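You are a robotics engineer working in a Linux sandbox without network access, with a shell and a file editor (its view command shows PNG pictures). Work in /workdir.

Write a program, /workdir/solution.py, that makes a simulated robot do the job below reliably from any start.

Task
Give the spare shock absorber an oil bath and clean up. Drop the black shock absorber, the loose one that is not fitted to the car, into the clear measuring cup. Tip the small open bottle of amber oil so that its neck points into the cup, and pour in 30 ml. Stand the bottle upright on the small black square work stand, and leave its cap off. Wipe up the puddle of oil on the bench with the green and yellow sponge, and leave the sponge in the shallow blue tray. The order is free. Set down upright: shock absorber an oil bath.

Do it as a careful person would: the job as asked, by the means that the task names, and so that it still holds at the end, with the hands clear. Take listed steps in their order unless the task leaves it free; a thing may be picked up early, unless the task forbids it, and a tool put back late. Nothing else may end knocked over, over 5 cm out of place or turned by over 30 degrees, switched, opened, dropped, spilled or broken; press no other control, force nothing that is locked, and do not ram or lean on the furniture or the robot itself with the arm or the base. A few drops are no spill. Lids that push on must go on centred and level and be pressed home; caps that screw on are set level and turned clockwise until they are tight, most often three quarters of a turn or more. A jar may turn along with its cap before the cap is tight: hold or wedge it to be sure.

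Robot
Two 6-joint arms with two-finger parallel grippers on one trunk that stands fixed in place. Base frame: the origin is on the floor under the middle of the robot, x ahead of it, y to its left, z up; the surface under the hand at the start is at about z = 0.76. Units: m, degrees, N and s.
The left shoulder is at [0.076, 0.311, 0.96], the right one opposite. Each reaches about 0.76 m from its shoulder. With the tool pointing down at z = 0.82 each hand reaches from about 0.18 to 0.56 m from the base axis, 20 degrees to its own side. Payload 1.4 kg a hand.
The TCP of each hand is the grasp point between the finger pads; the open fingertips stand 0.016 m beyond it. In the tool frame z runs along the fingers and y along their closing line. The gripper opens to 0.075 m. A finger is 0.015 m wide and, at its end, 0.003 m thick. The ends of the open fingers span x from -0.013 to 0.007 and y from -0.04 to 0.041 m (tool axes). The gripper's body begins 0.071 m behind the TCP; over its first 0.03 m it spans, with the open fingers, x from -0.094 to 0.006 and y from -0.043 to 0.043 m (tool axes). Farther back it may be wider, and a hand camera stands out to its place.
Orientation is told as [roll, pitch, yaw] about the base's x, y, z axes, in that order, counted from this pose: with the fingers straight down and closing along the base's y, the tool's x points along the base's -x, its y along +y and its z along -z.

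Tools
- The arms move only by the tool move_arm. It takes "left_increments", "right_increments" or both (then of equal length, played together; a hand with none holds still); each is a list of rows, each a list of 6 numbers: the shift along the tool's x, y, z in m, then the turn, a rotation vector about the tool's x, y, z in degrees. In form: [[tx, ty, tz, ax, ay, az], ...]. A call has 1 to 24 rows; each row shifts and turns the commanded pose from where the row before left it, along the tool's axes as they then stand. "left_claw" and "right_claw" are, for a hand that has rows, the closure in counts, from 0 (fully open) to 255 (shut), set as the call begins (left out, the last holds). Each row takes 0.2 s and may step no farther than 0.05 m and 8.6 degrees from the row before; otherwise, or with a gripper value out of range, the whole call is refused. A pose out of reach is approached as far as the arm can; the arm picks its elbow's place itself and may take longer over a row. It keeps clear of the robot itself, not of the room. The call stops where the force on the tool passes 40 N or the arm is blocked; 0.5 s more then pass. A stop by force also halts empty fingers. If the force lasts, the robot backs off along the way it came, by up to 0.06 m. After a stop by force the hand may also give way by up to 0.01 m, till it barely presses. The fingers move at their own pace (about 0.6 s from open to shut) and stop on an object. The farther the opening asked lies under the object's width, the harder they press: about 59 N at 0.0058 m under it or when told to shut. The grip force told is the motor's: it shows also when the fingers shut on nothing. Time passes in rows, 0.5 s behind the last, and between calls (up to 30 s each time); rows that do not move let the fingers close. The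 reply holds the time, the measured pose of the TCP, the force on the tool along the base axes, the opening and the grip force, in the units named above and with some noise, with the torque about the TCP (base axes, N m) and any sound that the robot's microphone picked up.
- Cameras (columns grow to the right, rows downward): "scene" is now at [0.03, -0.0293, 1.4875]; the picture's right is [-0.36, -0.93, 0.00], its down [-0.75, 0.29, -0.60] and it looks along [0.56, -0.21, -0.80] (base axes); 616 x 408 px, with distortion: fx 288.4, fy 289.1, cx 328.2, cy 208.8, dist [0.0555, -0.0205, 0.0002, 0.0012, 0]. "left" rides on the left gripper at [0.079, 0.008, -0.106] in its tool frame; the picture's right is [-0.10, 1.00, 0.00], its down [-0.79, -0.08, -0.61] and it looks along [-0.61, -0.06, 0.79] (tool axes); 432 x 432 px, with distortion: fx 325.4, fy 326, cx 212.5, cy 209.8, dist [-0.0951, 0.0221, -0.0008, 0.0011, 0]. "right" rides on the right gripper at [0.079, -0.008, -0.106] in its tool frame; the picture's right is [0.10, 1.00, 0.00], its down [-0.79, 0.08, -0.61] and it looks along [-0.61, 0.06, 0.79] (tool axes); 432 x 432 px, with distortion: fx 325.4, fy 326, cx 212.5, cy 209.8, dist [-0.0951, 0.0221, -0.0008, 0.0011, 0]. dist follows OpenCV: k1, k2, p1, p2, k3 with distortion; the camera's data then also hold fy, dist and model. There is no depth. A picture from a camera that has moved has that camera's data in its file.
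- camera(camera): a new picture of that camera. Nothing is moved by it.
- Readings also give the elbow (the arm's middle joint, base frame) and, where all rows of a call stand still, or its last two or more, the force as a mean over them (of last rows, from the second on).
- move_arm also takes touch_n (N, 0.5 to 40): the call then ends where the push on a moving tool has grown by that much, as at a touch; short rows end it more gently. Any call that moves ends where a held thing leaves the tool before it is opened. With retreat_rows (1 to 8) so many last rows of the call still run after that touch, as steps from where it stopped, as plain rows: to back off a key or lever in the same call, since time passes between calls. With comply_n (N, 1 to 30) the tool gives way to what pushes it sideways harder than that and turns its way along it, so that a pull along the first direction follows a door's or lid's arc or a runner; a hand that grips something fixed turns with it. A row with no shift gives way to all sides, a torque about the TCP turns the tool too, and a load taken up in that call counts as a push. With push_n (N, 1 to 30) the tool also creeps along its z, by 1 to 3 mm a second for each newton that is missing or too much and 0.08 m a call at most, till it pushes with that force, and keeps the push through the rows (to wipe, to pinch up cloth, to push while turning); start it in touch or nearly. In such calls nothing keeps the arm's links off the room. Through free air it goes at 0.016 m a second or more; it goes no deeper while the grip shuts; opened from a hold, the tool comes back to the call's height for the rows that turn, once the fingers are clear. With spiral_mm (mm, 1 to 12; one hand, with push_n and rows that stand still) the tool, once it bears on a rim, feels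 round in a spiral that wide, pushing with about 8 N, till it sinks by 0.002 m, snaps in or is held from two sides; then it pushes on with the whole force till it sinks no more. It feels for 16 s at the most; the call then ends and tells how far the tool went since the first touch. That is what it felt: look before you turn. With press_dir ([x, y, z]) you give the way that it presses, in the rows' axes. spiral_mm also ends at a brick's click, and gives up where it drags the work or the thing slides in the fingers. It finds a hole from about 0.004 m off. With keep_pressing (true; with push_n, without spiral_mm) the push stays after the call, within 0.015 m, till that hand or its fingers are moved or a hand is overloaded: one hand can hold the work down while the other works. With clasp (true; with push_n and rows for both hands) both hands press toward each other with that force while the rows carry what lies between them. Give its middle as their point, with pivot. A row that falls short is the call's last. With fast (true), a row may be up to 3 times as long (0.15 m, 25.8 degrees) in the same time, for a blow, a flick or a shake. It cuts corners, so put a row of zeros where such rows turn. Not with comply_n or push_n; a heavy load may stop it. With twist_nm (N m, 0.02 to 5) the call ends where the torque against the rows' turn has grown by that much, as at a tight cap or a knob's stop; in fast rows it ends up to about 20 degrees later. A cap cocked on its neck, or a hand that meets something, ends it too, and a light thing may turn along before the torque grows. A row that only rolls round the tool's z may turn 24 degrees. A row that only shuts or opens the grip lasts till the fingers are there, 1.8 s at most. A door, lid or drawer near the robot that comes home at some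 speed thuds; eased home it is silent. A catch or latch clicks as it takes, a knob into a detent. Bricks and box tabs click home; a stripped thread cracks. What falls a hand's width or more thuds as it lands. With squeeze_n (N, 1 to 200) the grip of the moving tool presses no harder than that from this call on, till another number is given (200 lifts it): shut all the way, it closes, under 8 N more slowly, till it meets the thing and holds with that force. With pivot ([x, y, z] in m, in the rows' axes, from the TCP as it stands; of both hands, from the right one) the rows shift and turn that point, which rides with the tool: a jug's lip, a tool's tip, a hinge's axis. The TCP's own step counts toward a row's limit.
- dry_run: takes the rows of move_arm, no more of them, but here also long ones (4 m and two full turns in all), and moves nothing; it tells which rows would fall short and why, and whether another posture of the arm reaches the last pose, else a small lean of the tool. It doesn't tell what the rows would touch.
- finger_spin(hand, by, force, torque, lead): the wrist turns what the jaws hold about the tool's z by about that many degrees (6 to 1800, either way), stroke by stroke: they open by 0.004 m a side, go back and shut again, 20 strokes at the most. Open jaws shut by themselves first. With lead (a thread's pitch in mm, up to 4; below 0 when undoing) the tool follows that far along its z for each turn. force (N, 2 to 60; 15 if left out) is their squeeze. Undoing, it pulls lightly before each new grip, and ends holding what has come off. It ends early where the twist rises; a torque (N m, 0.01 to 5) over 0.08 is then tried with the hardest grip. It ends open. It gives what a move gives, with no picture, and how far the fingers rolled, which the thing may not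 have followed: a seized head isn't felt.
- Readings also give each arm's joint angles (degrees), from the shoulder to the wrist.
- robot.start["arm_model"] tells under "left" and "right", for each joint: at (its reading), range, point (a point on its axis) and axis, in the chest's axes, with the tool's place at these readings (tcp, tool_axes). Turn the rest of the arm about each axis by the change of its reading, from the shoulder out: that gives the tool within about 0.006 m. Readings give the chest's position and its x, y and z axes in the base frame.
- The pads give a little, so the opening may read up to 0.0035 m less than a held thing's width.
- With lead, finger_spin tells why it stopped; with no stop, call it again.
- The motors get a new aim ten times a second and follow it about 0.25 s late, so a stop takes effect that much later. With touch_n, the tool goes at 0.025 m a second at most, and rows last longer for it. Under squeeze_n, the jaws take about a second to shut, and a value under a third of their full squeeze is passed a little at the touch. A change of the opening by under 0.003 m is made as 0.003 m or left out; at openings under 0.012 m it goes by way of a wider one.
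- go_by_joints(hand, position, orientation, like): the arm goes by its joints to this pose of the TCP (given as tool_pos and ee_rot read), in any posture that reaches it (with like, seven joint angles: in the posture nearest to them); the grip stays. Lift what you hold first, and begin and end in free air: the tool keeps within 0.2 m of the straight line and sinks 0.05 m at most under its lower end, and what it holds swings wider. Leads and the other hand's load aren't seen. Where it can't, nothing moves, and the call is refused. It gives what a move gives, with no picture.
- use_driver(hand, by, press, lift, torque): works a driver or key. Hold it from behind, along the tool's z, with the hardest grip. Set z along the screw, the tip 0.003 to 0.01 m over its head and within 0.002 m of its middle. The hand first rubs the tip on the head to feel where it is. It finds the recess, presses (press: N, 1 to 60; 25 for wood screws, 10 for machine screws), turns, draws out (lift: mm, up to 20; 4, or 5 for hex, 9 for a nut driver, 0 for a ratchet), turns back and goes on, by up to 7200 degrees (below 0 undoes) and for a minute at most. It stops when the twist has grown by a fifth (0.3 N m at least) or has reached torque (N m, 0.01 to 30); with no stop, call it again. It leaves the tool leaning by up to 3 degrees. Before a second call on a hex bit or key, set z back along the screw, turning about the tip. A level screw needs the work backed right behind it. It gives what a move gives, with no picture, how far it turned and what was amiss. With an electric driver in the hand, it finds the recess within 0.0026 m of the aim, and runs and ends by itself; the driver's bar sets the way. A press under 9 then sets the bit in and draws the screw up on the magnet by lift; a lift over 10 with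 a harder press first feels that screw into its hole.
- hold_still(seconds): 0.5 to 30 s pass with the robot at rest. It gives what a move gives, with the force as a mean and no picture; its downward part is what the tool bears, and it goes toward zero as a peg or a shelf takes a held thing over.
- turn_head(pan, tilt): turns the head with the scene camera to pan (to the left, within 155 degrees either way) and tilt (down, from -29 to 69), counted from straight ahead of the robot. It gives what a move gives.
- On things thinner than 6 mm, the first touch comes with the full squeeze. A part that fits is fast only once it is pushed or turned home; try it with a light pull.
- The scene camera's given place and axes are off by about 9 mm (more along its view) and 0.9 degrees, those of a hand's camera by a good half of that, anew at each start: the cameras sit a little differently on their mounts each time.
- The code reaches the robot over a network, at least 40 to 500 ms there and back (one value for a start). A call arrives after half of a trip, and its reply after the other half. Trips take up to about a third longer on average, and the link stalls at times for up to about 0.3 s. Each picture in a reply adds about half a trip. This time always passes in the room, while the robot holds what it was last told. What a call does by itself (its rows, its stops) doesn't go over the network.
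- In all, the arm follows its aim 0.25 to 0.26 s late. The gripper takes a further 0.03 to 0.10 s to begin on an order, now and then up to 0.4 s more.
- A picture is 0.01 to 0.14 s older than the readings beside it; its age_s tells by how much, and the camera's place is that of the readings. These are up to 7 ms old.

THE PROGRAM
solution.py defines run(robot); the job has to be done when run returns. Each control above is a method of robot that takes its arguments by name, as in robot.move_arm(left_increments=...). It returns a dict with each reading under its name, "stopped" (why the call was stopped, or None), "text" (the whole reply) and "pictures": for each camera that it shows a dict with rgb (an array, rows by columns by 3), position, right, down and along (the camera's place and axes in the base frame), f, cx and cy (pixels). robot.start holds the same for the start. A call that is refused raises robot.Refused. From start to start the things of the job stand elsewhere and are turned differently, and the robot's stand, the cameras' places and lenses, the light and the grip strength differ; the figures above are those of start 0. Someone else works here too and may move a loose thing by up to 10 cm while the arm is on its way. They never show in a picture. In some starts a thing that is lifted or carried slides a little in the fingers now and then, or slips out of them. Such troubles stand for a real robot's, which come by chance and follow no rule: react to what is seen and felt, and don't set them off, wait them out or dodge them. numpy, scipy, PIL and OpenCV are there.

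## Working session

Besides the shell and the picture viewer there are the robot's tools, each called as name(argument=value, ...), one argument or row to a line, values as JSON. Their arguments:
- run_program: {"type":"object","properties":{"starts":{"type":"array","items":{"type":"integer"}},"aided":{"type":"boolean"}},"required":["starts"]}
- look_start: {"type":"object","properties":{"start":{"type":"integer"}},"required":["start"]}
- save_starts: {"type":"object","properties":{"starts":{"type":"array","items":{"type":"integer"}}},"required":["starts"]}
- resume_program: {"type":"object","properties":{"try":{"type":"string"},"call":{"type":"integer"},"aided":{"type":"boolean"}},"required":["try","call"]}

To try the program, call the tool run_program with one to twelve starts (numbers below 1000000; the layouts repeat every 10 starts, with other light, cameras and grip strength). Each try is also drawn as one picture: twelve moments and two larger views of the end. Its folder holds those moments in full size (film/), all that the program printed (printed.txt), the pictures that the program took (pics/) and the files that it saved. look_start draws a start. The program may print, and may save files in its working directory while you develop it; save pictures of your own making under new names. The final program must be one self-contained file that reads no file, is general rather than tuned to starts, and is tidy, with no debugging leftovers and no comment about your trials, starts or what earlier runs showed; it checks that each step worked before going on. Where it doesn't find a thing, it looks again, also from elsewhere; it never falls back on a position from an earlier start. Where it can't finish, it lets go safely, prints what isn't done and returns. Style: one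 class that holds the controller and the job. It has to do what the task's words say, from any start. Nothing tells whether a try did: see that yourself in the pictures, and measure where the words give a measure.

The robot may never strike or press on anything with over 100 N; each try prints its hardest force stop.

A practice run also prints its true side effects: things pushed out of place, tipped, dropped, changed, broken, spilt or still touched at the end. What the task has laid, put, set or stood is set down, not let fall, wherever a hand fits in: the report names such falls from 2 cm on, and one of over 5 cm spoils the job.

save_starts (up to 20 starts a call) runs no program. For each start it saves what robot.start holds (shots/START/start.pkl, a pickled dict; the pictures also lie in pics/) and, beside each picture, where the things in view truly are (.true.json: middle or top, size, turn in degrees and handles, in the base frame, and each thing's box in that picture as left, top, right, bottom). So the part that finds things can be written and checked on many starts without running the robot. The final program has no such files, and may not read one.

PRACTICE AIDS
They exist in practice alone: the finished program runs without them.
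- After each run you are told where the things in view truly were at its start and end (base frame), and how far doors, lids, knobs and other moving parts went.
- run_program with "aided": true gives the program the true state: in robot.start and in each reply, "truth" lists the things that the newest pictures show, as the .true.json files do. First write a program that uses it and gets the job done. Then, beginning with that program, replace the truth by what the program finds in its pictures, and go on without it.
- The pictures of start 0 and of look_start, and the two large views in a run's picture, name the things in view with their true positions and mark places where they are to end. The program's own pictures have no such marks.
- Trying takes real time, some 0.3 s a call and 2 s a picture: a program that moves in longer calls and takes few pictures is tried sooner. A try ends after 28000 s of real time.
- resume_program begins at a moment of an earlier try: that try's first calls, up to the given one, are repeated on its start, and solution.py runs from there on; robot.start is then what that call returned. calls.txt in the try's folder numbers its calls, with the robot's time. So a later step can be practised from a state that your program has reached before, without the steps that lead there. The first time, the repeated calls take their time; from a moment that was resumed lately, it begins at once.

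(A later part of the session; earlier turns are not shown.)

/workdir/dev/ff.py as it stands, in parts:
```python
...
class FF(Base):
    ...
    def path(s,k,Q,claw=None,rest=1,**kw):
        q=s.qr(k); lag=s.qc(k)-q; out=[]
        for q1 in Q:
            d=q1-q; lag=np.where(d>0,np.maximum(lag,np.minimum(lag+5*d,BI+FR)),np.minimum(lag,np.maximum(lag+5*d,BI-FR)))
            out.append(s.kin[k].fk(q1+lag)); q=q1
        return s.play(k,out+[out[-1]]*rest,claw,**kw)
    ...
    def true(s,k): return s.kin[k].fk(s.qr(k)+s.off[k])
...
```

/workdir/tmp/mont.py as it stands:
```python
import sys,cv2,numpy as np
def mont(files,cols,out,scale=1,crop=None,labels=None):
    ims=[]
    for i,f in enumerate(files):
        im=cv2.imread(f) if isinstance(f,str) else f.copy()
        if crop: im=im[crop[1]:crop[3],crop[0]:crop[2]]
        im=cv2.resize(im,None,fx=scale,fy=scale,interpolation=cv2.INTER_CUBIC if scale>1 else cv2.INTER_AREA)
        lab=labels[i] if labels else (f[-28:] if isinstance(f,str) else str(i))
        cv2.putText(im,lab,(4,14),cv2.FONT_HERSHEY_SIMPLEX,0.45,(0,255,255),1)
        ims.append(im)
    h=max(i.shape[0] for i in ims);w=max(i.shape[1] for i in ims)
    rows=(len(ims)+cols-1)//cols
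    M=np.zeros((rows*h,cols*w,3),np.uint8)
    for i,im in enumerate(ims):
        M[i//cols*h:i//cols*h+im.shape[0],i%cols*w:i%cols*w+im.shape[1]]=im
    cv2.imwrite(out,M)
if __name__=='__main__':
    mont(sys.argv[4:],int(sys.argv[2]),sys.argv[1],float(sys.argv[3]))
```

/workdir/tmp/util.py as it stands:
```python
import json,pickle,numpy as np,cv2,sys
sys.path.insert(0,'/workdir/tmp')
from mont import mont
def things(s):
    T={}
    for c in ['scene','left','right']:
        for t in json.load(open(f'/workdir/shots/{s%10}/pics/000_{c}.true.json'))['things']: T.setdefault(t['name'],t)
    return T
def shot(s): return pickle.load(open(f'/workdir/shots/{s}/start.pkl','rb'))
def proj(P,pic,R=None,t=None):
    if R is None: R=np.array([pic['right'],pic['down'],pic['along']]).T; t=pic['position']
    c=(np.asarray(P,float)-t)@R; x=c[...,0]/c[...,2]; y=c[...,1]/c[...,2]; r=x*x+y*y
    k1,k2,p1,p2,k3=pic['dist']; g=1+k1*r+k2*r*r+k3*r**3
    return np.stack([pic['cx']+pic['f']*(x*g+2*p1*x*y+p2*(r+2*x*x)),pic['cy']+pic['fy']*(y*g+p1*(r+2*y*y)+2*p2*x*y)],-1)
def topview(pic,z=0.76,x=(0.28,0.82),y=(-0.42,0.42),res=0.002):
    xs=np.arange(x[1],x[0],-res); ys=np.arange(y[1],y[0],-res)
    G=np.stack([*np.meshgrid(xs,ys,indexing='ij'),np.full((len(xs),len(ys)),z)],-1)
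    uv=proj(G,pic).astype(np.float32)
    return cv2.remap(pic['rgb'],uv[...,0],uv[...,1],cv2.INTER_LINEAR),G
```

```bash
cd /workdir; cat > src/00_head.py <<'E'
"""Oil bath for a shock absorber: pour the oil, stand the bottle away, put the shock in, wipe up.

Poses are 4x4 matrices in the base frame, lengths are metres and angles degrees. One Kalman filter
holds the errors of the arms and cameras together with the poses of the things; it is fed by
fitting the things' outlines to edges in the pictures.
"""
import cv2
import numpy as np
from scipy import ndimage
from scipy.spatial.transform import Rotation

X, Y, Z = np.eye(3)
BENCH = 0.76
OPEN = 0.075
SIDES = ("left", "right")


def turn(vector):
    """Pose(s) turned by a rotation vector."""
    vector = np.asarray(vector, float)
    pose = np.tile(np.eye(4), vector.shape[:-1] + (1, 1))
    matrices = Rotation.from_rotvec(vector.reshape(-1, 3), degrees=True).as_matrix()
    pose[..., :3, :3] = matrices.reshape(vector.shape + (3,))
    return pose


def about(axis, angle):
    return turn(np.multiply.outer(angle, axis))


def shift(vector):
    vector = np.asarray(vector, float)
    pose = np.tile(np.eye(4), vector.shape[:-1] + (1, 1))
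    pose[..., :3, 3] = vector
    return pose


def along(axis, length):
    return shift(np.multiply.outer(length, axis))


def nudge(six):
    """Pose(s) from a shift and a rotation vector."""
    return shift(six[..., :3]) @ turn(six[..., 3:])


def place(pose):
    return pose[..., :3, 3]


def rotvec(pose):
    return Rotation.from_matrix(pose[..., :3, :3]).as_rotvec(degrees=True)


def heading(vector):
    return np.degrees(np.arctan2(vector[..., 1], vector[..., 0]))


def length(vector):
    return np.linalg.norm(vector, axis=-1)


def apply(pose, points):
    return points @ np.swapaxes(pose[..., :3, :3], -1, -2) + pose[..., None, :3, 3]


def hand(yaw, lean=0.0, side=0.0):
    """Tool attitude: fingers down, tipped forward by lean and sideways by side, facing yaw."""
    return about(Z, yaw) @ about(X, side) @ about(Y, 180.0 - np.asarray(lean))


def grid(*axes):
    """Every combination of the given values, one flat array for each argument."""
    return [a.ravel().astype(float) for a in np.meshgrid(*axes, indexing="ij")]


def rings(profile, count=32):
    """Points of a body of revolution about z, from (height, radius) pairs."""
    angle = np.linspace(0, 2 * np.pi, count, endpoint=False)
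    return np.array([(r * np.cos(a), r * np.sin(a), z) for z, r in profile for a in angle])


def slab(long, wide, corner, profile):
    """Points of a box with rounded corners, from (height, inset) pairs."""
    angle = np.radians(np.linspace(0, 90, 5))
    return np.array([(i * (long / 2 - corner + (corner - inset) * np.cos(a)),
                      j * (wide / 2 - corner + (corner - inset) * np.sin(a)), z)
                     for z, inset in profile for i in (-1, 1) for j in (-1, 1) for a in angle])


E
cat > tmp/pl.py <<'E'
import sys; sys.path.insert(0,'tmp')
from util import *
exec(open('src/00_head.py').read())
np.set_printoptions(precision=3,suppress=True,linewidth=200)
BASE={'left':np.array([.06,.3,.96]),'right':np.array([.06,-.3,.96])}; l1,l2,l3,r0=.264,.2522,.074,.02; WR=np.array([-.044,0,-.1664])
LO=np.array([-120,-88,10,-74,-88,-118]);HI=np.array([120,118,161,101,88,118])
def ik(k,T):
    d=place(T)+T[...,:3,:3]@WR-BASE[k]; a=heading(d); L=about(Z,-a)@T; z=L[...,:3,2]
    pitch=np.arctan2(z[...,0],z[...,2])%(2*np.pi); yaw=np.arcsin(np.clip(z[...,1],-1,1))
    M=about(X,np.degrees(yaw))@about(Y,-np.degrees(pitch))@L; roll=np.arctan2(M[...,1,0],M[...,0,0])
    r=length(d[...,:2])-r0-l3*np.sin(pitch); h=d[...,2]-l3*np.cos(pitch)
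    e=np.arccos(np.clip((r*r+h*h-l1*l1-l2*l2)/(2*l1*l2),-1,1)); sh=np.arctan2(r,h)-np.arctan2(l2*np.sin(e),l1+l2*np.cos(e))
    return np.degrees(np.stack([np.radians(a),sh,e,pitch-sh-e,yaw,roll],-1))
def margin(k,T):
    q=ik(k,T); return np.minimum(q-LO,HI-q).min(-1)
def grip(g):
    f=[(.004,.0015,.014,.002),(-.004,.0015,.014,.002),(.002,.004,-.005,.004),(-.02,.004,-.005,.004),(0,.007,-.025,.007),(-.02,.007,-.025,.007),(-.037,.007,-.027,.007),(-.004,.01,-.05,.011),(-.03,.01,-.05,.011),(-.06,.01,-.05,.011),(-.084,.01,-.062,.011)]
    P=[(x,s*(g/2+y),z,r) for x,y,z,r in f for s in(-1,1)]
    P+=[(x,y,-.086,.017) for x in(-.079,-.044,-.009) for y in(-.028,0,.028)]+[(-.044,0,-.125,.035),(-.044,0,-.166,.04),(.079,0,-.113,.024),(.04,0,-.113,.008)]
    return np.array(P)
def layout(n):
    T={}
    for m in range(n,60,10):
      for c in ['scene','left','right']:
        for t in json.load(open(f'/workdir/shots/{m}/pics/000_{c}.true.json'))['things']: T.setdefault(t['name'],t)
    O={}
    for a,b,hl,hw,r,h in [('shock','shock absorber',.023,0,.008,.016),('cup','measuring cup',0,0,.029,.06),('bottle','shock oil bottle',0,0,.022,.108),('stand','car work stand',.045,.035,.005,.05),('sponge','sponge',.04,.025,.01,.032),('tray','parts tray',.045,.033,.005,.02)]:
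        t=T[b]; c=t.get('centre') or t['top']; O[a]=(shift([c[0],c[1],BENCH])@about(Z,t.get('yaw') or 0.),hl,hw,r,h)
    return O
def room(T,P,O,skip=(),m=0.008):
    W=apply(T,P[:,:3]); low=W[...,2]-P[:,3]-BENCH; c=low.copy()
    for a,(B,hl,hw,r,h) in O.items():
        if a in skip: continue
        u=np.abs(apply(np.linalg.inv(B),W)[...,:2]); d=length(np.maximum(u-[hl,hw],0))-r-P[:,3]-m
        c=np.minimum(c,low-h+3*np.maximum(d,0))
    return c.min(-1)
BOT=rings([(0,.022),(.023,.022),(.046,.022),(.058,.022),(.069,.022),(.077,.0175),(.085,.013),(.092,.0115),(.1,.0085),(.108,.0085)],10)
if __name__=='__main__':
  for lean,h in((60,.055),(55,.05)):
    G=shift([0,0,h])@hand(0,lean)   # tool in bottle frame
    Gi=np.linalg.inv(G); P=np.r_[grip(.044),np.c_[apply(Gi,BOT),np.zeros(len(BOT))]]
    for n in range(10):
        O=layout(n); cup=place(O['cup'][0])
        be,az=grid(np.arange(-90,91,15),np.arange(-180,180,15)); tau=np.array([0,20,40,60,70,80,90,100,108.])
        T=shift(cup+[0,0,.06])@about(Z,az)[:,None]@along(X,-.005)@about(Y,tau)@about(Z,-be)[:,None]@along(Z,-.108)@G
        lift=0.008-room(T,P,O,('bottle',)); T=along(Z,lift)@T; mg=margin('left',T).min(1)
        cost=lift[:,4:].mean(1)*1000+3*np.maximum(0,10-mg)+1000*(mg<4); i=np.argsort(cost)[:2]
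        y=np.arange(-90,60,5.); Tg=shift(place(O['bottle'][0]))@about(Z,y)@G; Tp=shift(place(O['bottle'][0]))@about(Z,y)@shift([-.05,0,.035])@G
        ok=(margin('left',Tg)>5)&(margin('left',Tp)>5)&(room(Tg,grip(.075),O,('bottle',))>.008)&(room(Tp,grip(.075),O,('bottle',))>.008)
        Ts=shift(place(O['stand'][0])+[0,0,.05])@about(Z,y)@G; oks=(margin('left',Ts)>5)&(margin('left',along(Z,.03)@Ts)>5)&(room(Ts,grip(.075),O,('bottle','stand'))>.008)
        print(n,*[f'b{be[j]:.0f} az{az[j]:.0f} mg{mg[j]:.0f} {(lift[j,3:]*1000).round().astype(int)}' for j in i],'grasp',y[ok][[0,-1]] if ok.any() else None,ok.sum(),'stand',y[oks][[0,-1]] if oks.any() else None)
E
python tmp/pl.py
```

```text
0 b15 az75 mg13 [48 41 30 25 19 22] b15 az60 mg26 [48 41 30 25 19 22] grasp [-50.   0.] 11 stand [-80.  40.]
1 b0 az60 mg11 [51 42 31 25 17 16] b15 az75 mg18 [48 41 30 25 19 22] grasp [-70.   0.] 15 stand [-65.  35.]
2 b15 az90 mg11 [48 41 30 25 19 22] b15 az75 mg16 [48 41 30 25 19 22] grasp [-90.  10.] 21 stand [-65.  30.]
3 b15 az60 mg16 [48 41 30 25 19 22] b15 az75 mg28 [48 41 30 25 19 22] grasp [-40.  40.] 7 stand [-80.  40.]
4 b30 az60 mg27 [51 42 35 25 28 31] b30 az75 mg26 [51 42 35 25 28 31] grasp [-55.   0.] 12 stand [-30. -10.]
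5 b30 az90 mg31 [51 42 35 25 28 31] b30 az75 mg11 [51 42 35 25 28 31] grasp [-70. -10.] 13 stand [-45.  20.]
6 b15 az75 mg13 [48 41 30 25 19 22] b-15 az-105 mg13 [48 41 30 25 19 22] grasp [-50.   5.] 11 stand [-30. -10.]
7 b15 az75 mg18 [48 41 30 25 19 22] b15 az60 mg27 [48 41 30 25 19 22] grasp [-90. -50.] 9 stand [-80.  40.]
8 b0 az75 mg10 [51 42 31 25 17 16] b-15 az-90 mg28 [48 41 30 25 19 22] grasp [-55.  -5.] 11 stand [-80.  50.]
9 b15 az75 mg21 [48 41 30 25 19 22] b15 az60 mg11 [48 41 30 25 19 22] grasp [-55.   5.] 13 stand [-60.  20.]
0 b15 az75 mg17 [48 41 30 25 25 36] b-15 az-105 mg33 [48 41 30 25 25 36] grasp [-50.   0.] 11 stand [-75.  40.]
1 b-15 az-105 mg27 [48 41 30 25 25 36] b15 az60 mg25 [48 41 30 25 25 36] grasp [-70.   0.] 15 stand [-60.  35.]
2 b-15 az-90 mg28 [48 41 30 25 25 36] b15 az90 mg14 [48 41 30 25 25 36] grasp [-90.  10.] 21 stand [-60.  25.]
3 b15 az75 mg33 [48 41 30 25 25 36] b-15 az-105 mg20 [48 41 30 25 25 36] grasp [-35.  35.] 15 stand [-75.  40.]
4 b30 az75 mg26 [51 43 31 29 40 46] b-30 az-105 mg31 [51 43 31 29 40 46] grasp [-55.  -5.] 11 stand None
5 b-30 az-75 mg11 [51 43 31 29 40 46] b-30 az-90 mg27 [51 43 31 29 40 46] grasp [-65. -10.] 12 stand [-35.  10.]
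6 b-15 az-105 mg14 [48 41 30 25 25 36] b15 az75 mg14 [48 41 30 25 25 36] grasp None 0 stand None
7 b15 az60 mg20 [48 41 30 25 25 36] b15 az75 mg21 [48 41 30 25 25 36] grasp [-90. -50.] 9 stand [-75.  40.]
8 b15 az75 mg30 [48 41 30 25 25 36] b-15 az-105 mg13 [48 41 30 25 25 36] grasp [-60.  -5.] 12 stand [-75.  45.]
9 b-15 az-105 mg22 [48 41 30 25 25 36] b15 az75 mg23 [48 41 30 25 25 36] grasp [-60.   0.] 11 stand [-55.  10.]
```

```bash
cd /workdir; cat > tmp/col.py <<'E'
import sys; sys.path.insert(0,'tmp')
from util import *
np.set_printoptions(precision=2,suppress=True,linewidth=200)
def white(p):
    g=np.stack([*np.meshgrid(np.arange(.36,.7,.01),np.arange(-.35,.4,.01)),np.full((75,34),.76)],-1).reshape(-1,3)
    g=g[(g-p['position'])@p['along']>0.05]; uv=proj(g,p); h,w=p['rgb'].shape[:2]
    uv=uv[(uv>0).all(1)&(uv<[w-1,h-1]).all(1)].astype(int); c=p['rgb'][uv[:,1],uv[:,0]].astype(float)
    c=c[c.min(1)>0.6*np.percentile(c.min(1),90)]; return np.median(c,0)
if __name__=='__main__':
  S={}
  for n in range(60):
    s=shot(n); p=s['pictures']['scene']; W=white(p); S.setdefault('white',[]).append(W)
    for t in json.load(open(f'shots/{n}/pics/000_scene.true.json'))['things']:
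        if 'box' in t and t['name'] in('measuring cup','parts tray','sponge','shock absorber'):
            l,u,r,b=t['box']; x,y=(l+r)//2,(u+b)//2; S.setdefault(t['name'],[]).append(p['rgb'][y-2:y+2,x-1:x+2].reshape(-1,3).mean(0)/W)
  for k,v in S.items():
    v=np.array(v); m=v.mean(1); 
    if k=='measuring cup': v=v[m>.5]; m=m[m>.5]
    print(k,len(v),'lum',np.percentile(m,[2,20,50,80,98]),'r/g',np.percentile(v[:,0]/v[:,1],[2,20,50,80,98]),'b/g',np.percentile(v[:,2]/v[:,1],[2,20,50,80,98]))
  def at(run,i,pts):
    p=pickle.load(open(f'runs/{run}/log.pkl','rb'))['log'][i]['pic']; W=white(p); im=p['rgb'][::-1,::-1]; print(run,i,W)
    for k,(x,y) in pts.items(): print('  ',k,im[y-1:y+2,x-1:x+2].reshape(-1,3).mean(0)/W)
  at('004_start0',9,dict(cup=(230,360),cupdark=(230,300),tbl=(150,360),pud=(400,385),amber=(380,308),cap=(320,302),red=(253,310),wall=(200,220),fing=(110,200),fing2=(320,150)))
  at('004_start0',12,dict(amber=(215,393),amber2=(215,408),label=(225,372),collar=(230,253),neck=(230,238),yel=(320,380),tray=(400,420),red=(60,325),standtop=(60,295),glare=(330,320)))
  at('005_start0',2,dict(amber=(230,360),amber2=(230,385),label=(230,328),collar=(212,156),collar2=(212,171),wall=(212,110),tbl=(230,415)))
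  at('011_start0',8,dict(oil=(225,322),oiltop=(225,308),cup=(225,295),tbl=(180,320),pud=(200,400),red=(340,325),shock=(100,350)))
E
python tmp/col.py
```

```text
white 60 lum [164.36 174.93 185.25 202.2  220.33] r/g [1.   1.04 1.07 1.08 1.18] b/g [0.87 0.91 0.93 0.95 0.98]
shock absorber 60 lum [0.22 0.26 0.29 0.34 0.38] r/g [1.09 1.33 1.44 1.53 1.67] b/g [0.97 1.08 1.12 1.17 1.23]
measuring cup 48 lum [0.63 0.69 0.75 0.78 0.83] r/g [0.98 0.98 0.99 0.99 1.  ] b/g [0.96 0.96 0.98 0.98 0.99]
sponge 56 lum [0.24 0.31 0.33 0.35 0.37] r/g [0.53 0.55 0.56 0.58 0.99] b/g [0.62 0.66 0.67 0.69 0.99]
parts tray 52 lum [0.47 0.58 0.61 0.66 0.7 ] r/g [0.56 0.59 0.64 0.67 0.69] b/g [1.38 1.43 1.47 1.51 1.54]
004_start0 9 [206. 194. 180.]
   cup [0.57 0.58 0.55]
   cupdark [0.44 0.44 0.42]
   tbl [1.03 1.03 1.03]
   pud [0.74 0.73 0.55]
   amber [0.59 0.47 0.32]
   cap [0.14 0.19 0.31]
   red [0.29 0.17 0.12]
   wall [0.95 0.91 0.79]
   fing [0.29 0.29 0.27]
   fing2 [0.19 0.19 0.18]
004_start0 12 [234. 222. 210.]
   amber [0.65 0.52 0.31]
   amber2 [0.5  0.42 0.32]
   label [0.69 0.67 0.63]
   collar [0.25 0.27 0.35]
   neck [0.65 0.61 0.51]
   yel [0.46 0.44 0.39]
   tray [0.04 0.08 0.14]
   red [0.36 0.19 0.11]
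   standtop [0.34 0.34 0.35]
   glare [1.07 1.1  1.14]
005_start0 2 [185.  175.5 164. ]
   amber [0.63 0.52 0.35]
   amber2 [0.7  0.54 0.33]
   label [0.57 0.56 0.52]
   collar [0.09 0.11 0.13]
   collar2 [0.39 0.38 0.35]
   wall [0.59 0.53 0.38]
   tbl [0.62 0.59 0.55]
011_start0 8 [249. 235. 221.]
   oil [0.51 0.43 0.32]
   oiltop [0.5  0.46 0.34]
   cup [0.66 0.67 0.64]
   tbl [0.8  0.79 0.77]
   pud [0.57 0.56 0.42]
   red [0.3  0.16 0.1 ]
   shock [0.2  0.15 0.16]
```

```bash
cd /workdir; cat > tmp/fin.py <<'E'
import sys; sys.path.insert(0,'tmp')
from util import *
exec(open('src/00_head.py').read())
def tool(s,k): return shift(s[k+'_tool_pos'])@about(Z,s[k+'_ee_rot'][2])@about(Y,s[k+'_ee_rot'][1])@about(X,s[k+'_ee_rot'][0])@about(Y,180.)
F=np.array([(.006,0,.016),(-.006,0,.016),(.006,.003,.016),(-.006,.003,.016),(-.05,0,-.035),(-.094,0,-.055),(.006,0,-.07),(.006,.022,-.05),(-.094,.022,-.07),(-.094,0,-.07)])
ims=[]
for k in SIDES:
    A=[];uv=[]
    for n in range(60):
        s=shot(n); p=s['pictures'][k]; g=p['rgb'].mean(2); A.append(g/np.percentile(g,90))
        uv.append([proj(apply(tool(s,k),(F+[0,.0375,0])*[1,sg,1]),p) for sg in(-1,1)])
    im=cv2.resize((np.clip(np.median(A,0),0,1)**.6*255).astype(np.uint8),None,fx=2,fy=2,interpolation=cv2.INTER_CUBIC); im=cv2.cvtColor(im,cv2.COLOR_GRAY2BGR)
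    for u in np.mean(uv,0):
        for q in u: cv2.circle(im,tuple((q*2+.5).round().astype(int)),2,(0,0,255),-1)
        cv2.polylines(im,[cv2.convexHull((u*2+.5).round().astype(np.int32))],True,(0,255,0),1)
    ims.append(im[300:])
mont(ims,2,'tmp/a.png',.9)
E
python tmp/fin.py
```

```text
(no output)
```

View /workdir/tmp/a.png

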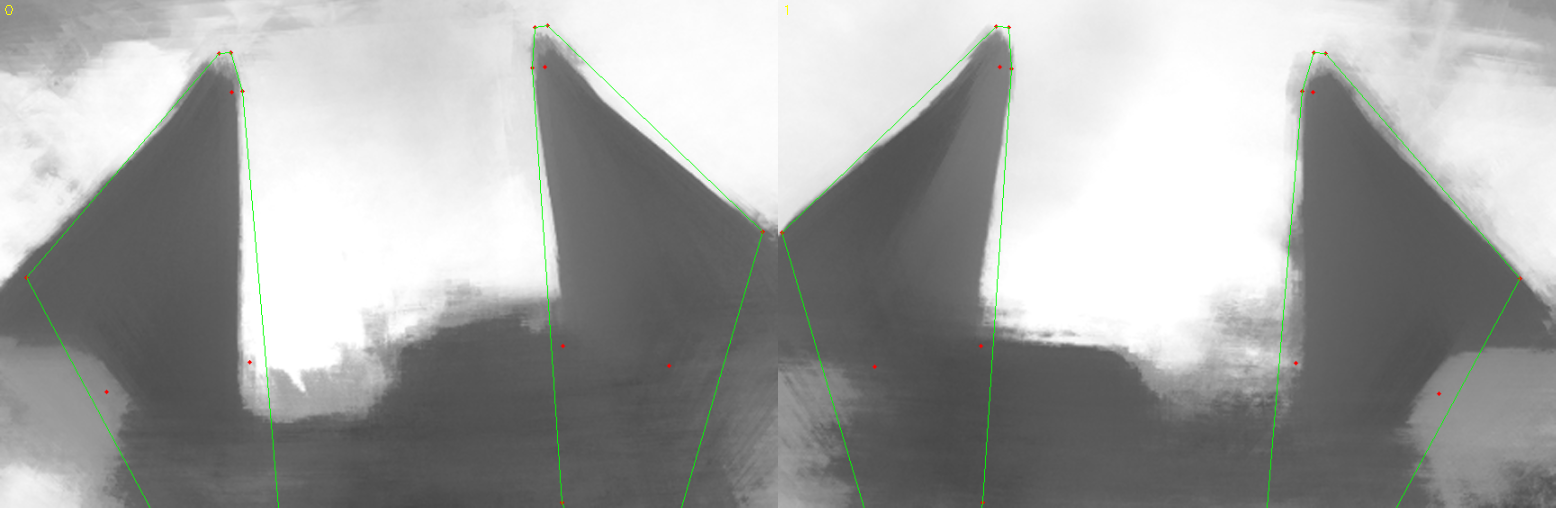

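```bash
cd /workdir; cat > src/05_models.py <<'E'
def ramp(value, zero, one):
    return np.clip((value - zero) / (one - zero), 0, 1)


# The things, each in a frame that lies in the middle of its foot.
CUP_HEIGHT, CUP_RIM, CUP_FOOT = 0.060, 0.0287, 0.0215
MOUTH = 0.108
STAND_TOP = 0.050
TRAY_RIM, TRAY_FLOOR = 0.020, 0.004
BOTTLE = rings([(0, .022), (.023, .022), (.046, .022), (.058, .022), (.069, .022), (.077, .0175),
                (.085, .013), (.092, .0115), (.100, .0085), (MOUTH, .0085)], 10)
SHOCK_AXIS = along(Z, 0.008) @ about(Y, 90.0)

# Outlines: convex parts as (material, points, the span of heights whose outline can be trusted).
SHAPES = {
    "tray": [("blue", slab(.100, .075, .010, [(0, .002), (.003, 0), (.019, 0), (.020, .001)]), (-1, 1))],
    "sponge": [("green", slab(.090, .060, .008, [(.025, 0), (.030, 0), (.032, .002)]), (-1, 1)),
               ("sponge", slab(.090, .060, .008, [(0, .002), (.002, 0), (.030, 0)]), (-1, .022))],
    "stand": [("dark", slab(.100, .080, .008, [(.043, 0), (.048, 0), (.050, .002)]), (-1, 1)),
              ("dark", slab(.100, .080, .008, [(0, 0), (.006, 0)]), (-1, 1))],
    "shock": [("deep", apply(SHOCK_AXIS, rings([(-.021, .0075), (.021, .0075)], 16)), (-1, 1)),
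              ("deep", apply(SHOCK_AXIS, rings([(-.0305, .001), (-.028, .003), (.028, .003),
                                                (.0305, .001)], 12)), (-1, 1))],
    "bottle": [("amber", rings([(.002, .021), (.030, .021)]), (-1, .018)),
               ("collar", rings([(.091, .0115), (.093, .0115)]), (-1, 1))],
    "cup": [("glass", rings([(0, CUP_FOOT), (CUP_HEIGHT, CUP_RIM)]), (-1, 1))],
}
# Room taken on the bench: half length, half width, rounding around these, height.
FOOTPRINTS = {"tray": (.045, .033, .005, TRAY_RIM), "sponge": (.040, .025, .005, .032),
              "stand": (.045, .035, .005, STAND_TOP), "shock": (.023, 0, .008, .016),
              "bottle": (0, 0, .022, MOUTH), "cup": (0, 0, CUP_RIM, CUP_HEIGHT)}
ROUND = ("bottle", "cup")

# The gripper in the tool frame; a finger's y counts outward from its pad.
FINGERTIP = np.array([(.005, 0, .016), (.005, .002, .016), (-.005, 0, .016), (.006, 0, 0), (.006, .0055, 0),
                      (-.020, 0, 0)])
FINGER_SHANK = np.array([(.006, .005, 0), (.006, .022, -.050), (.006, 0, -.050), (-.020, 0, 0),
                         (-.050, 0, -.035), (.006, 0, 0)])
FINGER_BALLS = np.array([(.004, .0015, .014, .002), (-.004, .0015, .014, .002), (.002, .004, -.005, .004),
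                         (-.020, .004, -.005, .004), (0, .007, -.025, .007), (-.020, .007, -.025, .007),
                         (-.037, .007, -.027, .007), (-.004, .010, -.050, .011), (-.030, .010, -.050, .011),
                         (-.060, .010, -.050, .011), (-.084, .010, -.062, .011)])
BODY_BALLS = np.array([(x, y, -.086, .017) for x in (-.079, -.044, -.009) for y in (-.028, 0, .028)]
                      + [(-.044, 0, -.125, .035), (-.044, 0, -.166, .040), (.079, 0, -.113, .024),
                         (.040, 0, -.113, .008)])

# Joints: azimuth, shoulder, elbow, wrist pitch, wrist yaw, roll.
UPPER_ARM, FOREARM, WRIST_LINK, SHOULDER_OFFSET = 0.264, 0.2522, 0.074, 0.020
WRIST = np.array([-0.044, 0.0, -0.1664])
JOINT_LOW = np.array([-120, -88, 8, -74, -88, -118])
JOINT_HIGH = np.array([120, 118, 161, 101, 88, 118])
FRICTION = np.array([0.2, 0.7, 0.4, 0.25, 0.28, 0.33])
SAG = np.array([0.0, 0.05, -0.25, 0.15, 0.0, 0.0])
DRIFT = np.array([0.15, 0.2, 0.2, 0.3, 0.3, 0.3])


E
cat > src/10_state.py <<'E'
class OilBath:
    def __init__(self, robot):
        self.robot = robot
        self.reading = start = robot.start
        chest = np.array(start["chest position"])
        self.shoulder, self.mount = {}, {}
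        for side in SIDES:
            points = np.array(start["arm_model"][side]["point"]) @ np.array(start["chest axes"]) + chest
            self.shoulder[side] = np.r_[points[0, :2], points[1, 2]]
            self.mount[side] = np.linalg.inv(self.read_pose(side)) @ self.told_pose(start["pictures"][side])
        self.command = {side: self.read_pose(side) for side in SIDES}
        self.posture = {side: self.joints(side) for side in SIDES}

        spreads = {("mount", "scene"): [.005, .005, .008, .6, .6, .6]}
        for side in SIDES:
            spreads["joints", side] = [.5, .6, .6, 2, 2, 2]
            spreads["drift", side] = DRIFT
            spreads["mount", side] = [.003, .003, .005, .4, .4, .4]
        spreads.update({name: np.zeros(6) for name in SHAPES})
        self.slot = {key: slice(6 * i, 6 * i + 6) for i, key in enumerate(spreads)}
        self.cov = np.diag(np.concatenate(list(spreads.values())) ** 2)
        self.state = np.zeros(len(self.cov))
        self.anchor = {}
        self.holder = {}
        self.white = {}
        self.poured = 0.0
        self.puddle = None

    # ---------------------------------------------------------------- kinematics

    def forward(self, side, q):
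        azimuth, shoulder, elbow, pitch, yaw, roll = np.moveaxis(q, -1, 0)
        slopes = np.radians(np.stack([shoulder, shoulder + elbow, shoulder + elbow + pitch], -1))
        links = np.array([UPPER_ARM, FOREARM, WRIST_LINK])
        wrist = np.stack([SHOULDER_OFFSET + np.sin(slopes) @ links, 0 * azimuth, np.cos(slopes) @ links], -1)
        return (shift(self.shoulder[side]) @ about(Z, azimuth) @ shift(wrist)
                @ about(Y, shoulder + elbow + pitch) @ about(X, -yaw) @ about(Z, roll) @ shift(-WRIST))

    def inverse(self, side, pose):
        """Joint angles for a pose; a pose out of reach gives a straight elbow."""
        wrist = place(pose @ shift(WRIST)) - self.shoulder[side]
        azimuth = heading(wrist)
        local = about(Z, -azimuth) @ pose
        pitch = np.arctan2(local[..., 0, 2], local[..., 2, 2]) % (2 * np.pi)
        yaw = np.arcsin(np.clip(local[..., 1, 2], -1, 1))
        roll = heading((about(X, np.degrees(yaw)) @ about(Y, -np.degrees(pitch)) @ local)[..., :3, 0])
        out = length(wrist[..., :2]) - SHOULDER_OFFSET - WRIST_LINK * np.sin(pitch)
        up = wrist[..., 2] - WRIST_LINK * np.cos(pitch)
        elbow = np.arccos(np.clip((out ** 2 + up ** 2 - UPPER_ARM ** 2 - FOREARM ** 2)
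                                  / (2 * UPPER_ARM * FOREARM), -1, 1))
        shoulder = np.arctan2(out, up) - np.arctan2(FOREARM * np.sin(elbow), UPPER_ARM + FOREARM * np.cos(elbow))
        return np.stack([azimuth, *np.degrees([shoulder, elbow, pitch - shoulder - elbow, yaw]), roll], -1)

    def slack(self, side, pose):
        """How far the joints stay from their limits at a pose; below zero it is out of reach."""
        q = self.inverse(side, pose)
        return np.minimum(q - JOINT_LOW, JOINT_HIGH - q).min(-1)

    def read_pose(self, side):
        roll, pitch, yaw = self.reading[side + "_ee_rot"]
        return shift(self.reading[side + "_tool_pos"]) @ about(Z, yaw) @ about(Y, pitch) @ hand(0, 0, roll)

    def joints(self, side):
        return self.inverse(side, self.read_pose(side))

    def opening(self, side):
        return self.reading[side + "_opening"]

    # ---------------------------------------------------------------- estimate

    def offsets(self, side, state=None):
        state = self.state if state is None else state
        return state[..., self.slot["joints", side]] + state[..., self.slot["drift", side]]

    def tool(self, side, state=None):
        return self.forward(side, self.joints(side) + self.offsets(side, state))

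    def pose(self, name, state=None):
        """Where a thing is; the name of an arm stands for its tool."""
        if name in SIDES:
            return self.tool(name, state)
        state = self.state if state is None else state
        pose = self.anchor[name] @ nudge(state[..., self.slot[name]])
        return self.tool(self.holder[name], state) @ pose if name in self.holder else pose

    def grasp_of(self, name):
        """The tool's pose in the frame of the thing that it holds."""
        return np.linalg.inv(self.pose(name)) @ self.tool(self.holder[name])

    def loosened(self, name, spread):
        """The covariance with all that was known of one thing replaced by this spread."""
        cov, slot = self.cov.copy(), self.slot[name]
        cov[slot], cov[:, slot] = 0, 0
        cov[slot, slot] = np.diag(np.square(spread))
        return cov

    def spread(self, name, size=1.0):
        """How far a thing may have got from where it is believed to be."""
        if name not in self.holder:
            return size * np.array([.03, .03, 0, 0, 0, 0 if name in ROUND else 15])
        return size * np.array([.015, .003, .015, 3, 15, 0 if name in ROUND else 5])

    def assume(self, name, pose, holder=None, size=1.0):
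        """Start afresh with a thing that lies at this pose, or is held there by an arm."""
        self.holder.pop(name, None)
        if holder:
            self.holder[name] = holder
            pose = np.linalg.inv(self.tool(holder)) @ pose
        self.anchor[name] = pose
        self.state[self.slot[name]] = 0
        self.cov = self.loosened(name, self.spread(name, size))

    def age(self, side):
        """The part of an arm's error that goes with its posture fades as the arm moves on."""
        q, slot = self.joints(side), self.slot["drift", side]
        kept = np.exp(-length(q - self.posture[side]) / 60 - 0.02)
        self.posture[side] = q
        self.state[slot] *= kept
        self.cov[slot] *= kept
        self.cov[:, slot] *= kept
        self.cov[slot, slot] += np.diag((1 - kept ** 2) * DRIFT ** 2)

    def correct(self, shot, name, edges, state, cov):
        """Robust iterated Kalman update by edges: new state, covariance and how surprising it was."""
        points, pixels, normals, weights, scale = edges
        steps = np.vstack([np.zeros(len(state)), 1e-5 * np.eye(len(state))])
        depth = length(place(self.pose(name, state)) - place(self.camera(shot, state)))
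        shared = 0.25 + (0.0004 * shot["f"] / depth) ** 2
        for _ in range(2):
            misses = ((self.pixels(shot, name, points, state + steps) - pixels) * normals).sum(-1)
            slope = (misses[1:] - misses[0]).T / 1e-5
            trust = weights / (1 + (misses[0] / scale) ** 2) + 1e-4
            noise = np.diag(0.5 * max(1, len(points) / 25) / trust) + shared * (1 + normals @ normals.T)
            expected = slope @ cov @ slope.T
            gain = np.linalg.solve(expected + noise, slope @ cov).T
            news = slope @ (state - self.state) - misses[0]
            state = self.state + gain @ news
        pull = np.linalg.solve(expected + noise, news)
        cov = cov - gain @ slope @ cov
        return state, (cov + cov.T) / 2, pull @ expected @ pull

E
cat > src/20_vision.py <<'E'
    # ---------------------------------------------------------------- vision

    @staticmethod
    def told_pose(picture):
        pose = shift(picture["position"])
        pose[:3, :3] = Rotation.from_matrix(np.c_[picture["right"], picture["down"], picture["along"]]).as_matrix()
        return pose

    def camera(self, shot, state=None):
        state = self.state if state is None else state
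        name = shot["camera"]
        pose = self.tool(name, state) @ self.mount[name] if name in SIDES else self.told_pose(shot)
        return pose @ nudge(state[..., self.slot["mount", name]])

    @staticmethod
    def lens(shot, points):
        """Pixels of points given in the camera's frame."""
        depth = np.maximum(points[..., 2], 0.01)
        x, y = np.clip(points[..., 0] / depth, -1.5, 1.5), np.clip(points[..., 1] / depth, -1.5, 1.5)
        k1, k2, p1, p2, k3 = shot["dist"]
        r = x * x + y * y
        gain = 1 + r * (k1 + r * (k2 + r * k3))
        return np.stack([shot["cx"] + shot["f"] * (x * gain + 2 * p1 * x * y + p2 * (r + 2 * x * x)),
                         shot["cy"] + shot["fy"] * (y * gain + 2 * p2 * x * y + p1 * (r + 2 * y * y))], -1)

    def pixels(self, shot, name, points, state=None):
        """Pixels of points given in a thing's frame, or in the base frame if there is no name."""
        frame = np.linalg.inv(self.camera(shot, state))
        return self.lens(shot, apply(frame @ self.pose(name, state) if name else frame, points))

    @staticmethod
    def sample(image, pixels, blank=np.nan):
        flat = np.asarray(pixels, np.float32).reshape(-1, pixels.shape[-2], 2)
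        values = cv2.remap(image, flat, None, cv2.INTER_LINEAR, borderValue=(blank,) * 3)
        return values.reshape(pixels.shape[:-1] + image.shape[2:])

    @staticmethod
    def fill(mask, pixels):
        cv2.fillConvexPoly(mask, cv2.convexHull(np.round(pixels).astype(np.int32)), 1)

    def fingers(self, side, points):
        return [(points + Y * self.opening(side) / 2) * (1, sign, 1) for sign in (-1, 1)]

    def shoot(self, camera):
        """A new picture, its colours scaled so that the bench is white."""
        shot = dict(self.robot.camera(camera=camera)["pictures"][camera], camera=camera, materials={})
        rgb = shot["rgb"].astype(np.float32)
        hidden = np.zeros(rgb.shape[:2], np.uint8)
        if camera in SIDES:
            self.age(camera)
            for finger in self.fingers(camera, np.r_[FINGERTIP, FINGER_SHANK, [(0, .03, -.075), (-.09, 0, -.075)]]):
                self.fill(hidden, self.pixels(shot, camera, finger))
            hidden[int(self.pixels(shot, camera, np.array([[.006, 0, -.053]]))[0, 1]):] = 1
        shot["hidden"] = cv2.dilate(hidden, np.ones((9, 9), np.uint8)) > 0
        bench = np.stack(grid(np.arange(.36, .75, .008), np.arange(-.4, .45, .008), [BENCH]), -1)
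        colours = self.sample(np.where(shot["hidden"][..., None], 0, rgb), self.pixels(shot, None, bench), 0)
        low, high = colours.min(1), colours.max(1)
        colours = colours[(low > 70) & (low > 0.68 * high) & (high < 253)]
        if len(colours) > 40:
            self.white[camera] = np.median(colours[colours[:, 1] > 0.7 * np.percentile(colours[:, 1], 85)], 0)
        shot["colour"] = rgb / self.white.get(camera, np.percentile(rgb, 90, (0, 1))).astype(np.float32)
        return shot

    def material(self, shot, name):
        """An image that steps up by one from the surroundings into a material."""
        if name not in shot["materials"]:
            red, green, blue = np.moveaxis(cv2.GaussianBlur(shot["colour"], (0, 0), 0.7) + 0.02, -1, 0)
            light, warm, cool = (red + green + blue) / 3, red / green, blue / green
            scourer = ramp(warm, .88, .70) * ramp(cool, .98, .86)
            foam = ramp(cool, .75, .55) * ramp(warm, 1.45, 1.30)
            tinted = ramp(np.maximum(abs(warm - 1), abs(cool - 1)), .12, .3)
            image = {
                "green": lambda: scourer,
                "sponge": lambda: np.maximum(scourer, foam),
                "blue": lambda: ramp(blue / red, 1.2, 1.7),
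                "collar": lambda: ramp(blue / red, 1.02, 1.22),
                "dark": lambda: ramp(light, .70, .40) * (1 - tinted),
                "deep": lambda: np.maximum(ramp(light, .68, .40), tinted * ramp(warm, 1.1, 1.25)),
                "amber": lambda: ramp(blue / red, .88, .70) * ramp(warm, 1.02, 1.09) * ramp(warm, 1.65, 1.45),
                "oil": lambda: ramp(cool, .93, .84) * ramp(warm, 1.10, 1.06) * ramp(warm, .88, .94)
                * ramp(cool, .50, .60) * ramp(light, .35, .5),
                "glass": lambda: np.where(ndimage.maximum_filter((light < .42) | (tinted > .3), 3),
                                          np.nan, -np.log(light) / .18),
            }[name]()
            shot["materials"][name] = image.astype(np.float32)
        return shot["materials"][name]

    def parts(self, name):
        if name not in SIDES:
            return SHAPES[name]
        return ([("dark", tip, (.001, 1)) for tip in self.fingers(name, FINGERTIP)]
                + [("dark", shank, (-.035, -.004)) for shank in self.fingers(name, FINGER_SHANK)])

    def outline(self, shot, name, state=None, parts=None):
        """Samples of a thing's outline for each part: material, points, pixels, outward normals.

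        Also returns the share of the outline that the camera can see.
        """
        frame = np.linalg.inv(self.camera(shot, state)) @ self.pose(name, state)
        hulls, found, total = [], [], 0
        for material, points, span in parts or self.parts(name):
            pixels = self.lens(shot, apply(frame, points))
            order = cv2.convexHull(pixels.astype(np.float32), returnPoints=False).ravel()
            order = np.r_[order, order[0]]
            sides = np.diff(pixels[order], axis=0)
            normals = sides[:, ::-1] * (1, -1) / (length(sides)[:, None] + 1e-9)
            hulls.append((material, span, points[order], pixels[order], normals))
        for material, (low, high), corners, polygon, normals in hulls:
            run = np.r_[0, np.cumsum(length(np.diff(polygon, axis=0)))]
            at = np.arange(0.5, run[-1], max(2.0, run[-1] / 70))
            points = np.stack([np.interp(at, run, c) for c in corners.T], -1)
            pixels, outward = self.lens(shot, apply(frame, points)), normals[np.searchsorted(run, at) - 1]
            keep = (points[:, 2] > low) & (points[:, 2] < high)
            for other in hulls:
                if other[0] == material and other[3] is not polygon:
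                    keep &= (((pixels + 2 * outward)[:, None] - other[3][:-1]) * other[4]).sum(-1).max(1) > 0
            total += keep.sum()
            keep &= ((pixels > 4) & (pixels < np.array(shot["rgb"].shape[1::-1]) - 5)).all(1)
            if name not in SIDES:
                keep[keep] = ~shot["hidden"][tuple(pixels[keep].astype(int).T[::-1])]
            if keep.any():
                found.append((material, points[keep], pixels[keep], outward[keep]))
        return found, sum(len(part[1]) for part in found) / max(total, 1)

    def masked(self, shot, name, material):
        image = self.material(shot, material)
        return image if name in SIDES else np.where(shot["hidden"], np.float32(np.nan), image)

    def slide(self, shot, name, outline, reach):
        """The shift in the picture, within reach, that lays an outline best on its material."""
        size = np.ptp(np.concatenate([part[2] for part in outline]), axis=0).max()
        gap = 1.2 + 0.03 * size
        shifts = np.stack(grid(*[np.linspace(-reach, reach, 2 * int(reach / max(1, gap / 2)) + 1)] * 2), -1)
        scores = []
        for material, _, pixels, normals in outline:
            outer = inner = self.masked(shot, name, material)
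            if material == "collar":
                inner = ndimage.maximum_filter(np.nan_to_num(outer), 2 * int(gap) + 1)
            inside = self.sample(inner, pixels - gap * normals + shifts[:, None])
            outside = self.sample(outer, pixels + gap * normals + shifts[:, None])
            scores.append(np.nan_to_num(np.clip(inside - outside, -0.3, 1)))
        score = np.concatenate(scores, 1).mean(1)
        best = np.argmax(score - 0.03 * length(shifts) / reach)
        return shifts[best], score[best]

    def edges(self, shot, name, outline, reach):
        """The edge across each sample of an outline: points, pixels, normals, weights, scale."""
        offsets = np.arange(-reach - 2, reach + 2.1, 0.5)
        rows = []
        for material, points, pixels, normals in outline:
            line = pixels[:, None] + offsets[:, None] * normals[:, None]
            level = self.sample(self.masked(shot, name, material), line)
            step = np.nan_to_num(np.clip(np.fmax(level[:, :-8], level[:, 2:-6]) - level[:, 8:], 0, 1))
            colour = ndimage.gaussian_filter1d(self.sample(shot["colour"], line, 0), 1.6, axis=1, order=1)
            score = step * length(colour)[:, 4:-4]
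            best = (score * np.exp(-(offsets[4:-4] / (1.5 * reach)) ** 2)).argmax(1)
            near = np.abs(np.arange(score.shape[1]) - best[:, None]) <= 2
            peak = (score * near) ** 2 + 1e-12 * near
            across = peak @ offsets[4:-4] / peak.sum(1)
            rows.append((points, pixels + across[:, None] * normals, normals, step[np.arange(len(best)), best]))
        return (*map(np.concatenate, zip(*rows)), reach / 2)

    def see(self, shot, name, stray=0.025, least=0.4):
        """Fit a thing near its believed place and update the estimate; tells whether it was found."""
        outline, visible = self.outline(shot, name)
        if visible < 0.3:
            return False
        loose = self.cov if name in SIDES else self.loosened(name, self.spread(name))
        steps = np.vstack([np.zeros(len(self.state)), 1e-5 * np.eye(len(self.state))])
        middle = self.pixels(shot, name, outline[0][1].mean(0)[None], self.state + steps)[:, 0]
        slope = (middle[1:] - middle[0]).T / 1e-5
        depth = length(place(self.pose(name)) - place(self.camera(shot)))
        reach = 3 * np.sqrt(np.diag(slope @ self.cov @ slope.T).max()) + stray * shot["f"] / depth
        offset, _ = self.slide(shot, name, outline, np.clip(reach, 3, 90))
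        points, pixels, normals = map(np.concatenate, list(zip(*outline))[1:])
        edges = (points, pixels + offset, normals, np.full(len(points), 0.1), 100.0)
        state = self.correct(shot, name, edges, self.state, loose)[0]
        for reach in (3, 2, 2) if shot["camera"] == "scene" else (7, 5, 3, 2):
            outline, visible = self.outline(shot, name, state)
            if visible < 0.3:
                return False
            edges = self.edges(shot, name, outline, reach)
            state, cov, surprise = self.correct(shot, name, edges, state, loose)
        points, pixels, normals, weights, _ = edges
        misses = ((self.pixels(shot, name, points, state) - pixels) * normals).sum(-1)
        quality = np.mean(weights * (np.abs(misses) < 1.8))
        self.note("see", shot, name, state, edges, quality, surprise)
        if quality < least or surprise > 25:
            return False
        unmoved = self.correct(shot, name, edges, state, self.cov)
        self.note("unmoved", unmoved[2])
        self.state, self.cov = unmoved[:2] if unmoved[2] < 14 else (state, cov)
        return True

    def search(self, shot, name):
        """Look for a thing anywhere on the bench in one picture."""
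        material, points, (_, top) = SHAPES[name][0]
        height = (points[:, 2].min() + min(top, points[:, 2].max())) / 2
        xs, ys = np.arange(.28, .84, .004), np.arange(-.50, .50, .004)
        spots = np.stack(grid(xs, ys, [BENCH]), -1).reshape(len(xs), len(ys), 3)
        view = self.sample(self.masked(shot, name, material), self.pixels(shot, None, spots + Z * height))
        view = np.clip(np.nan_to_num(view), 0, 2)
        blur = np.ptp(points[:, 1]) / 3 / .004
        blob = ndimage.gaussian_filter(view, blur) - ndimage.gaussian_filter(view, 2.5 * blur)
        peaks = np.argwhere((blob == ndimage.maximum_filter(blob, 7)) & (blob > 0.03))
        peaks = peaks[np.argsort(-blob[tuple(peaks.T)])[:14]]
        before = self.anchor.get(name), self.state.copy(), self.cov
        guesses = []
        for spot in spots[tuple(peaks.T)]:
            for yaw in [0.0] if name in ROUND else np.arange(0.0, 180, 12):
                self.assume(name, shift(spot) @ about(Z, yaw))
                outline, visible = self.outline(shot, name)
                if visible > 0.6:
                    reach = 0.014 * shot["f"] / length(spot - place(self.camera(shot)))
                    guesses.append((self.slide(shot, name, outline, reach)[1], self.anchor[name]))
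        if guesses:
            score, pose = max(guesses, key=lambda guess: guess[0])
            self.note("search", name, sorted(((round(float(g[0]), 2), place(g[1])[:2]) for g in guesses), key=lambda g: -g[0]))
            self.assume(name, pose, size=0.15)
            self.cov = self.loosened(name, self.spread(name))
            if score > 0.4 and self.see(shot, name, stray=-0.075):
                return True
        self.anchor[name], self.state, self.cov = before
        if before[0] is None:
            del self.anchor[name]
        return False

E
cat > src/98_note.py <<'E'
    def note(self, *a):
        pass
E
cat > tmp/dv.py <<'E'
import sys,glob; sys.path.insert(0,'/workdir/tmp')
from util import *
exec(''.join(open(f).read() for f in sorted(glob.glob('/workdir/src/*.py'))))
np.set_printoptions(precision=4,suppress=True,linewidth=200)
NAMES={'shock':'shock absorber','cup':'measuring cup','bottle':'shock oil bottle','stand':'car work stand','sponge':'sponge','tray':'parts tray'}
def truepose(t):
    c=t.get('centre') or t['top']; y=t.get('yaw')
    if y is None: d=np.subtract(t['corners'][0],t['corners'][1]); y=heading(d)
    return shift([c[0],c[1],BENCH])@about(Z,float(y))
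class Fake:
    def __init__(s,start): s.start=start; s.next=start['pictures']
    def camera(s,camera): return {'pictures':{camera:s.next[camera]}}
def draw(im,job,shot,name,state,edges,k=2):
    pts,px,nr,w,_=edges; m=job.pixels(shot,name,pts,state)
    for a,b,c in zip(m,px,w):
        cv2.circle(im,tuple(((a+.5)*k).astype(int)),1,(0,255,0) if c>.4 else (0,0,255),-1)
        if c>.4 and length(a-b)>1.8: cv2.circle(im,tuple(((b+.5)*k).astype(int)),1,(255,0,255),-1)
def big(shot,k=2): return cv2.resize(np.ascontiguousarray(shot['rgb'][:,:,::-1]),None,fx=k,fy=k,interpolation=cv2.INTER_CUBIC)
E
cat > tmp/t1.py <<'E'
exec(open('tmp/dv.py').read())
import time
R={}
for n in range(int(sys.argv[1]),int(sys.argv[2])):
    s=shot(n); job=OilBath(Fake(s)); sh=job.shoot('scene'); T=things(n); info={}
    def note(k,*a):
        if k=='see': info['q']=a[4]
        if k=='search':
            L=a[1]; info['s']=L[0][0]; info['2']=next((g for g in L if length(g[1]-L[0][1])>.03),(0,0))
    job.note=note; t=time.time(); out=[]
    for name in SHAPES:
        info.clear(); ok=job.search(sh,name)
        if NAMES[name] not in T: continue
        e=(place(job.pose(name))-place(truepose(T[NAMES[name]])))[:2]*1000 if ok else None
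        if not ok or length(e)>35: out.append(f"{name} {None if e is None else e.round()} s{info.get('s')} q{info.get('q',0):.2f}")
        else: R.setdefault(name,[]).append([info['s'],info['2'][0],info['q'],*e])
    if out: print(n,f'{time.time()-t:.1f}s',*out,sep=' | ')
for k,v in R.items(): v=np.array(v); print(k,len(v),'score',np.percentile(v[:,0],[0,10,50]),'second',np.percentile(v[:,1],[50,90,100]),'q',np.percentile(v[:,2],[0,10,50]).round(2),'err',v[:,3:].mean(0).round(1),v[:,3:].std(0).round(1))
E
python tmp/t1.py 0 30
```

```text
0 | 1.2s | bottle None s0.14 q0.00
1 | 1.1s | bottle [208. 164.] s0.65 q0.66
2 | 1.1s | bottle [243. 118.] s0.67 q0.66
3 | 1.1s | tray None s0.16 q0.00 | sponge None s0.31 q0.00 | shock [23. 59.] s0.63 q0.73 | bottle None s0.33 q0.00 | cup [ -44. -109.] s0.6 q0.67
4 | 1.0s | tray None s0.08 q0.00 | sponge None s0.22 q0.00 | bottle [212. 107.] s0.56 q0.59
5 | 1.0s | bottle [ 113. -185.] s0.47 q0.43
6 | 1.1s | shock [ 160. -283.] s0.67 q0.84 | bottle [ 38. -26.] s0.48 q0.47 | cup [ 91. 253.] s0.52 q0.54
7 | 1.2s | bottle [254. 222.] s0.7 q0.59
8 | 1.1s | bottle [224. 203.] s0.66 q0.65 | cup [  89. -211.] s0.69 q0.83
9 | 0.9s | tray None s0.13 q0.00 | sponge None s0.23 q0.00 | bottle [179. 158.] s0.62 q0.74 | cup [ 308. -239.] s0.58 q0.58
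10 | 1.1s | shock [ 158. -323.] s0.7 q0.83 | bottle [183. 149.] s0.49 q0.50 | cup [  84. -213.] s0.73 q0.80
11 | 1.1s | bottle [198. 148.] s0.62 q0.52
12 | 1.1s | bottle [221. 143.] s0.69 q0.65
13 | 1.0s | shock [ 122. -308.] s0.73 q0.88 | bottle [232.  -8.] s0.77 q0.74 | cup [ 285. -226.] s0.58 q0.53
14 | 0.9s | bottle [ 120. -114.] s0.48 q0.52
15 | 0.9s | bottle [192. 142.] s0.61 q0.65
16 | 0.9s | tray None s0.06 q0.00 | sponge None sNone q0.00 | bottle [198.  96.] s0.69 q0.42 | cup [ 39. 314.] s0.52 q0.50
17 | 1.1s | bottle [254. 227.] s0.68 q0.62 | cup [  16. -268.] s0.74 q0.76
18 | 1.0s | bottle [214. 140.] s0.69 q0.51
19 | 0.9s | bottle [168. 108.] s0.65 q0.63 | cup [ 115. -232.] s0.53 q0.81
20 | 0.9s | tray None s0.0 q0.00 | stand [ -93. -219.] s0.48 q0.51 | bottle None s0.53 q0.40 | cup [201. 257.] s0.53 q0.56
21 | 0.9s | shock [  68. -391.] s0.63 q0.68 | bottle [186. 222.] s0.65 q0.67
22 | 0.9s | bottle [243. 141.] s0.68 q0.44
23 | 1.0s | shock [ 129. -310.] s0.73 q0.84 | bottle [ 130. -251.] s0.5 q0.46 | cup [146. 176.] s0.55 q0.52
24 | 0.9s | bottle [40. -6.] s0.57 q0.60
25 | 0.9s | bottle [108. -91.] s0.46 q0.46
26 | 0.9s | tray None s0.32 q0.00 | sponge None sNone q0.00 | bottle [ 17. -34.] s0.5 q0.43
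27 | 1.0s | tray None s0.38 q0.00 | bottle [250. 296.] s0.62 q0.49 | cup [ 290. -151.] s0.53 q0.55
28 | 1.0s | bottle [180. 143.] s0.67 q0.57
29 | 0.8s | tray None s0.25 q0.00 | sponge None s0.21 q0.00 | bottle [186. 180.] s0.67 q0.77
tray 22 score [0.5   0.971 0.99 ] second [0.145 0.336 0.42 ] q [0.57 1.   1.  ] err [6.5 1.6] [10.4  8.6]
sponge 24 score [0.56 0.89 0.95] second [0.3  0.34 0.35] q [0.57 0.86 0.94] err [2.6 2.7] [9.6 9.4]
stand 29 score [0.44  0.548 0.68 ] second [0.46 0.54 0.54] q [0.56 0.69 0.79] err [-4.9  0.5] [11.   9.5]
shock 24 score [0.64  0.706 0.785] second [0.675 0.805 0.87 ] q [0.86 0.9  0.95] err [-2.2  3.4] [11.1  9.3]
cup 18 score [0.55  0.591 0.99 ] second [0.47  0.566 0.74 ] q [0.54 0.89 0.99] err [-2.3  4.3] [10.2  9.7]
```

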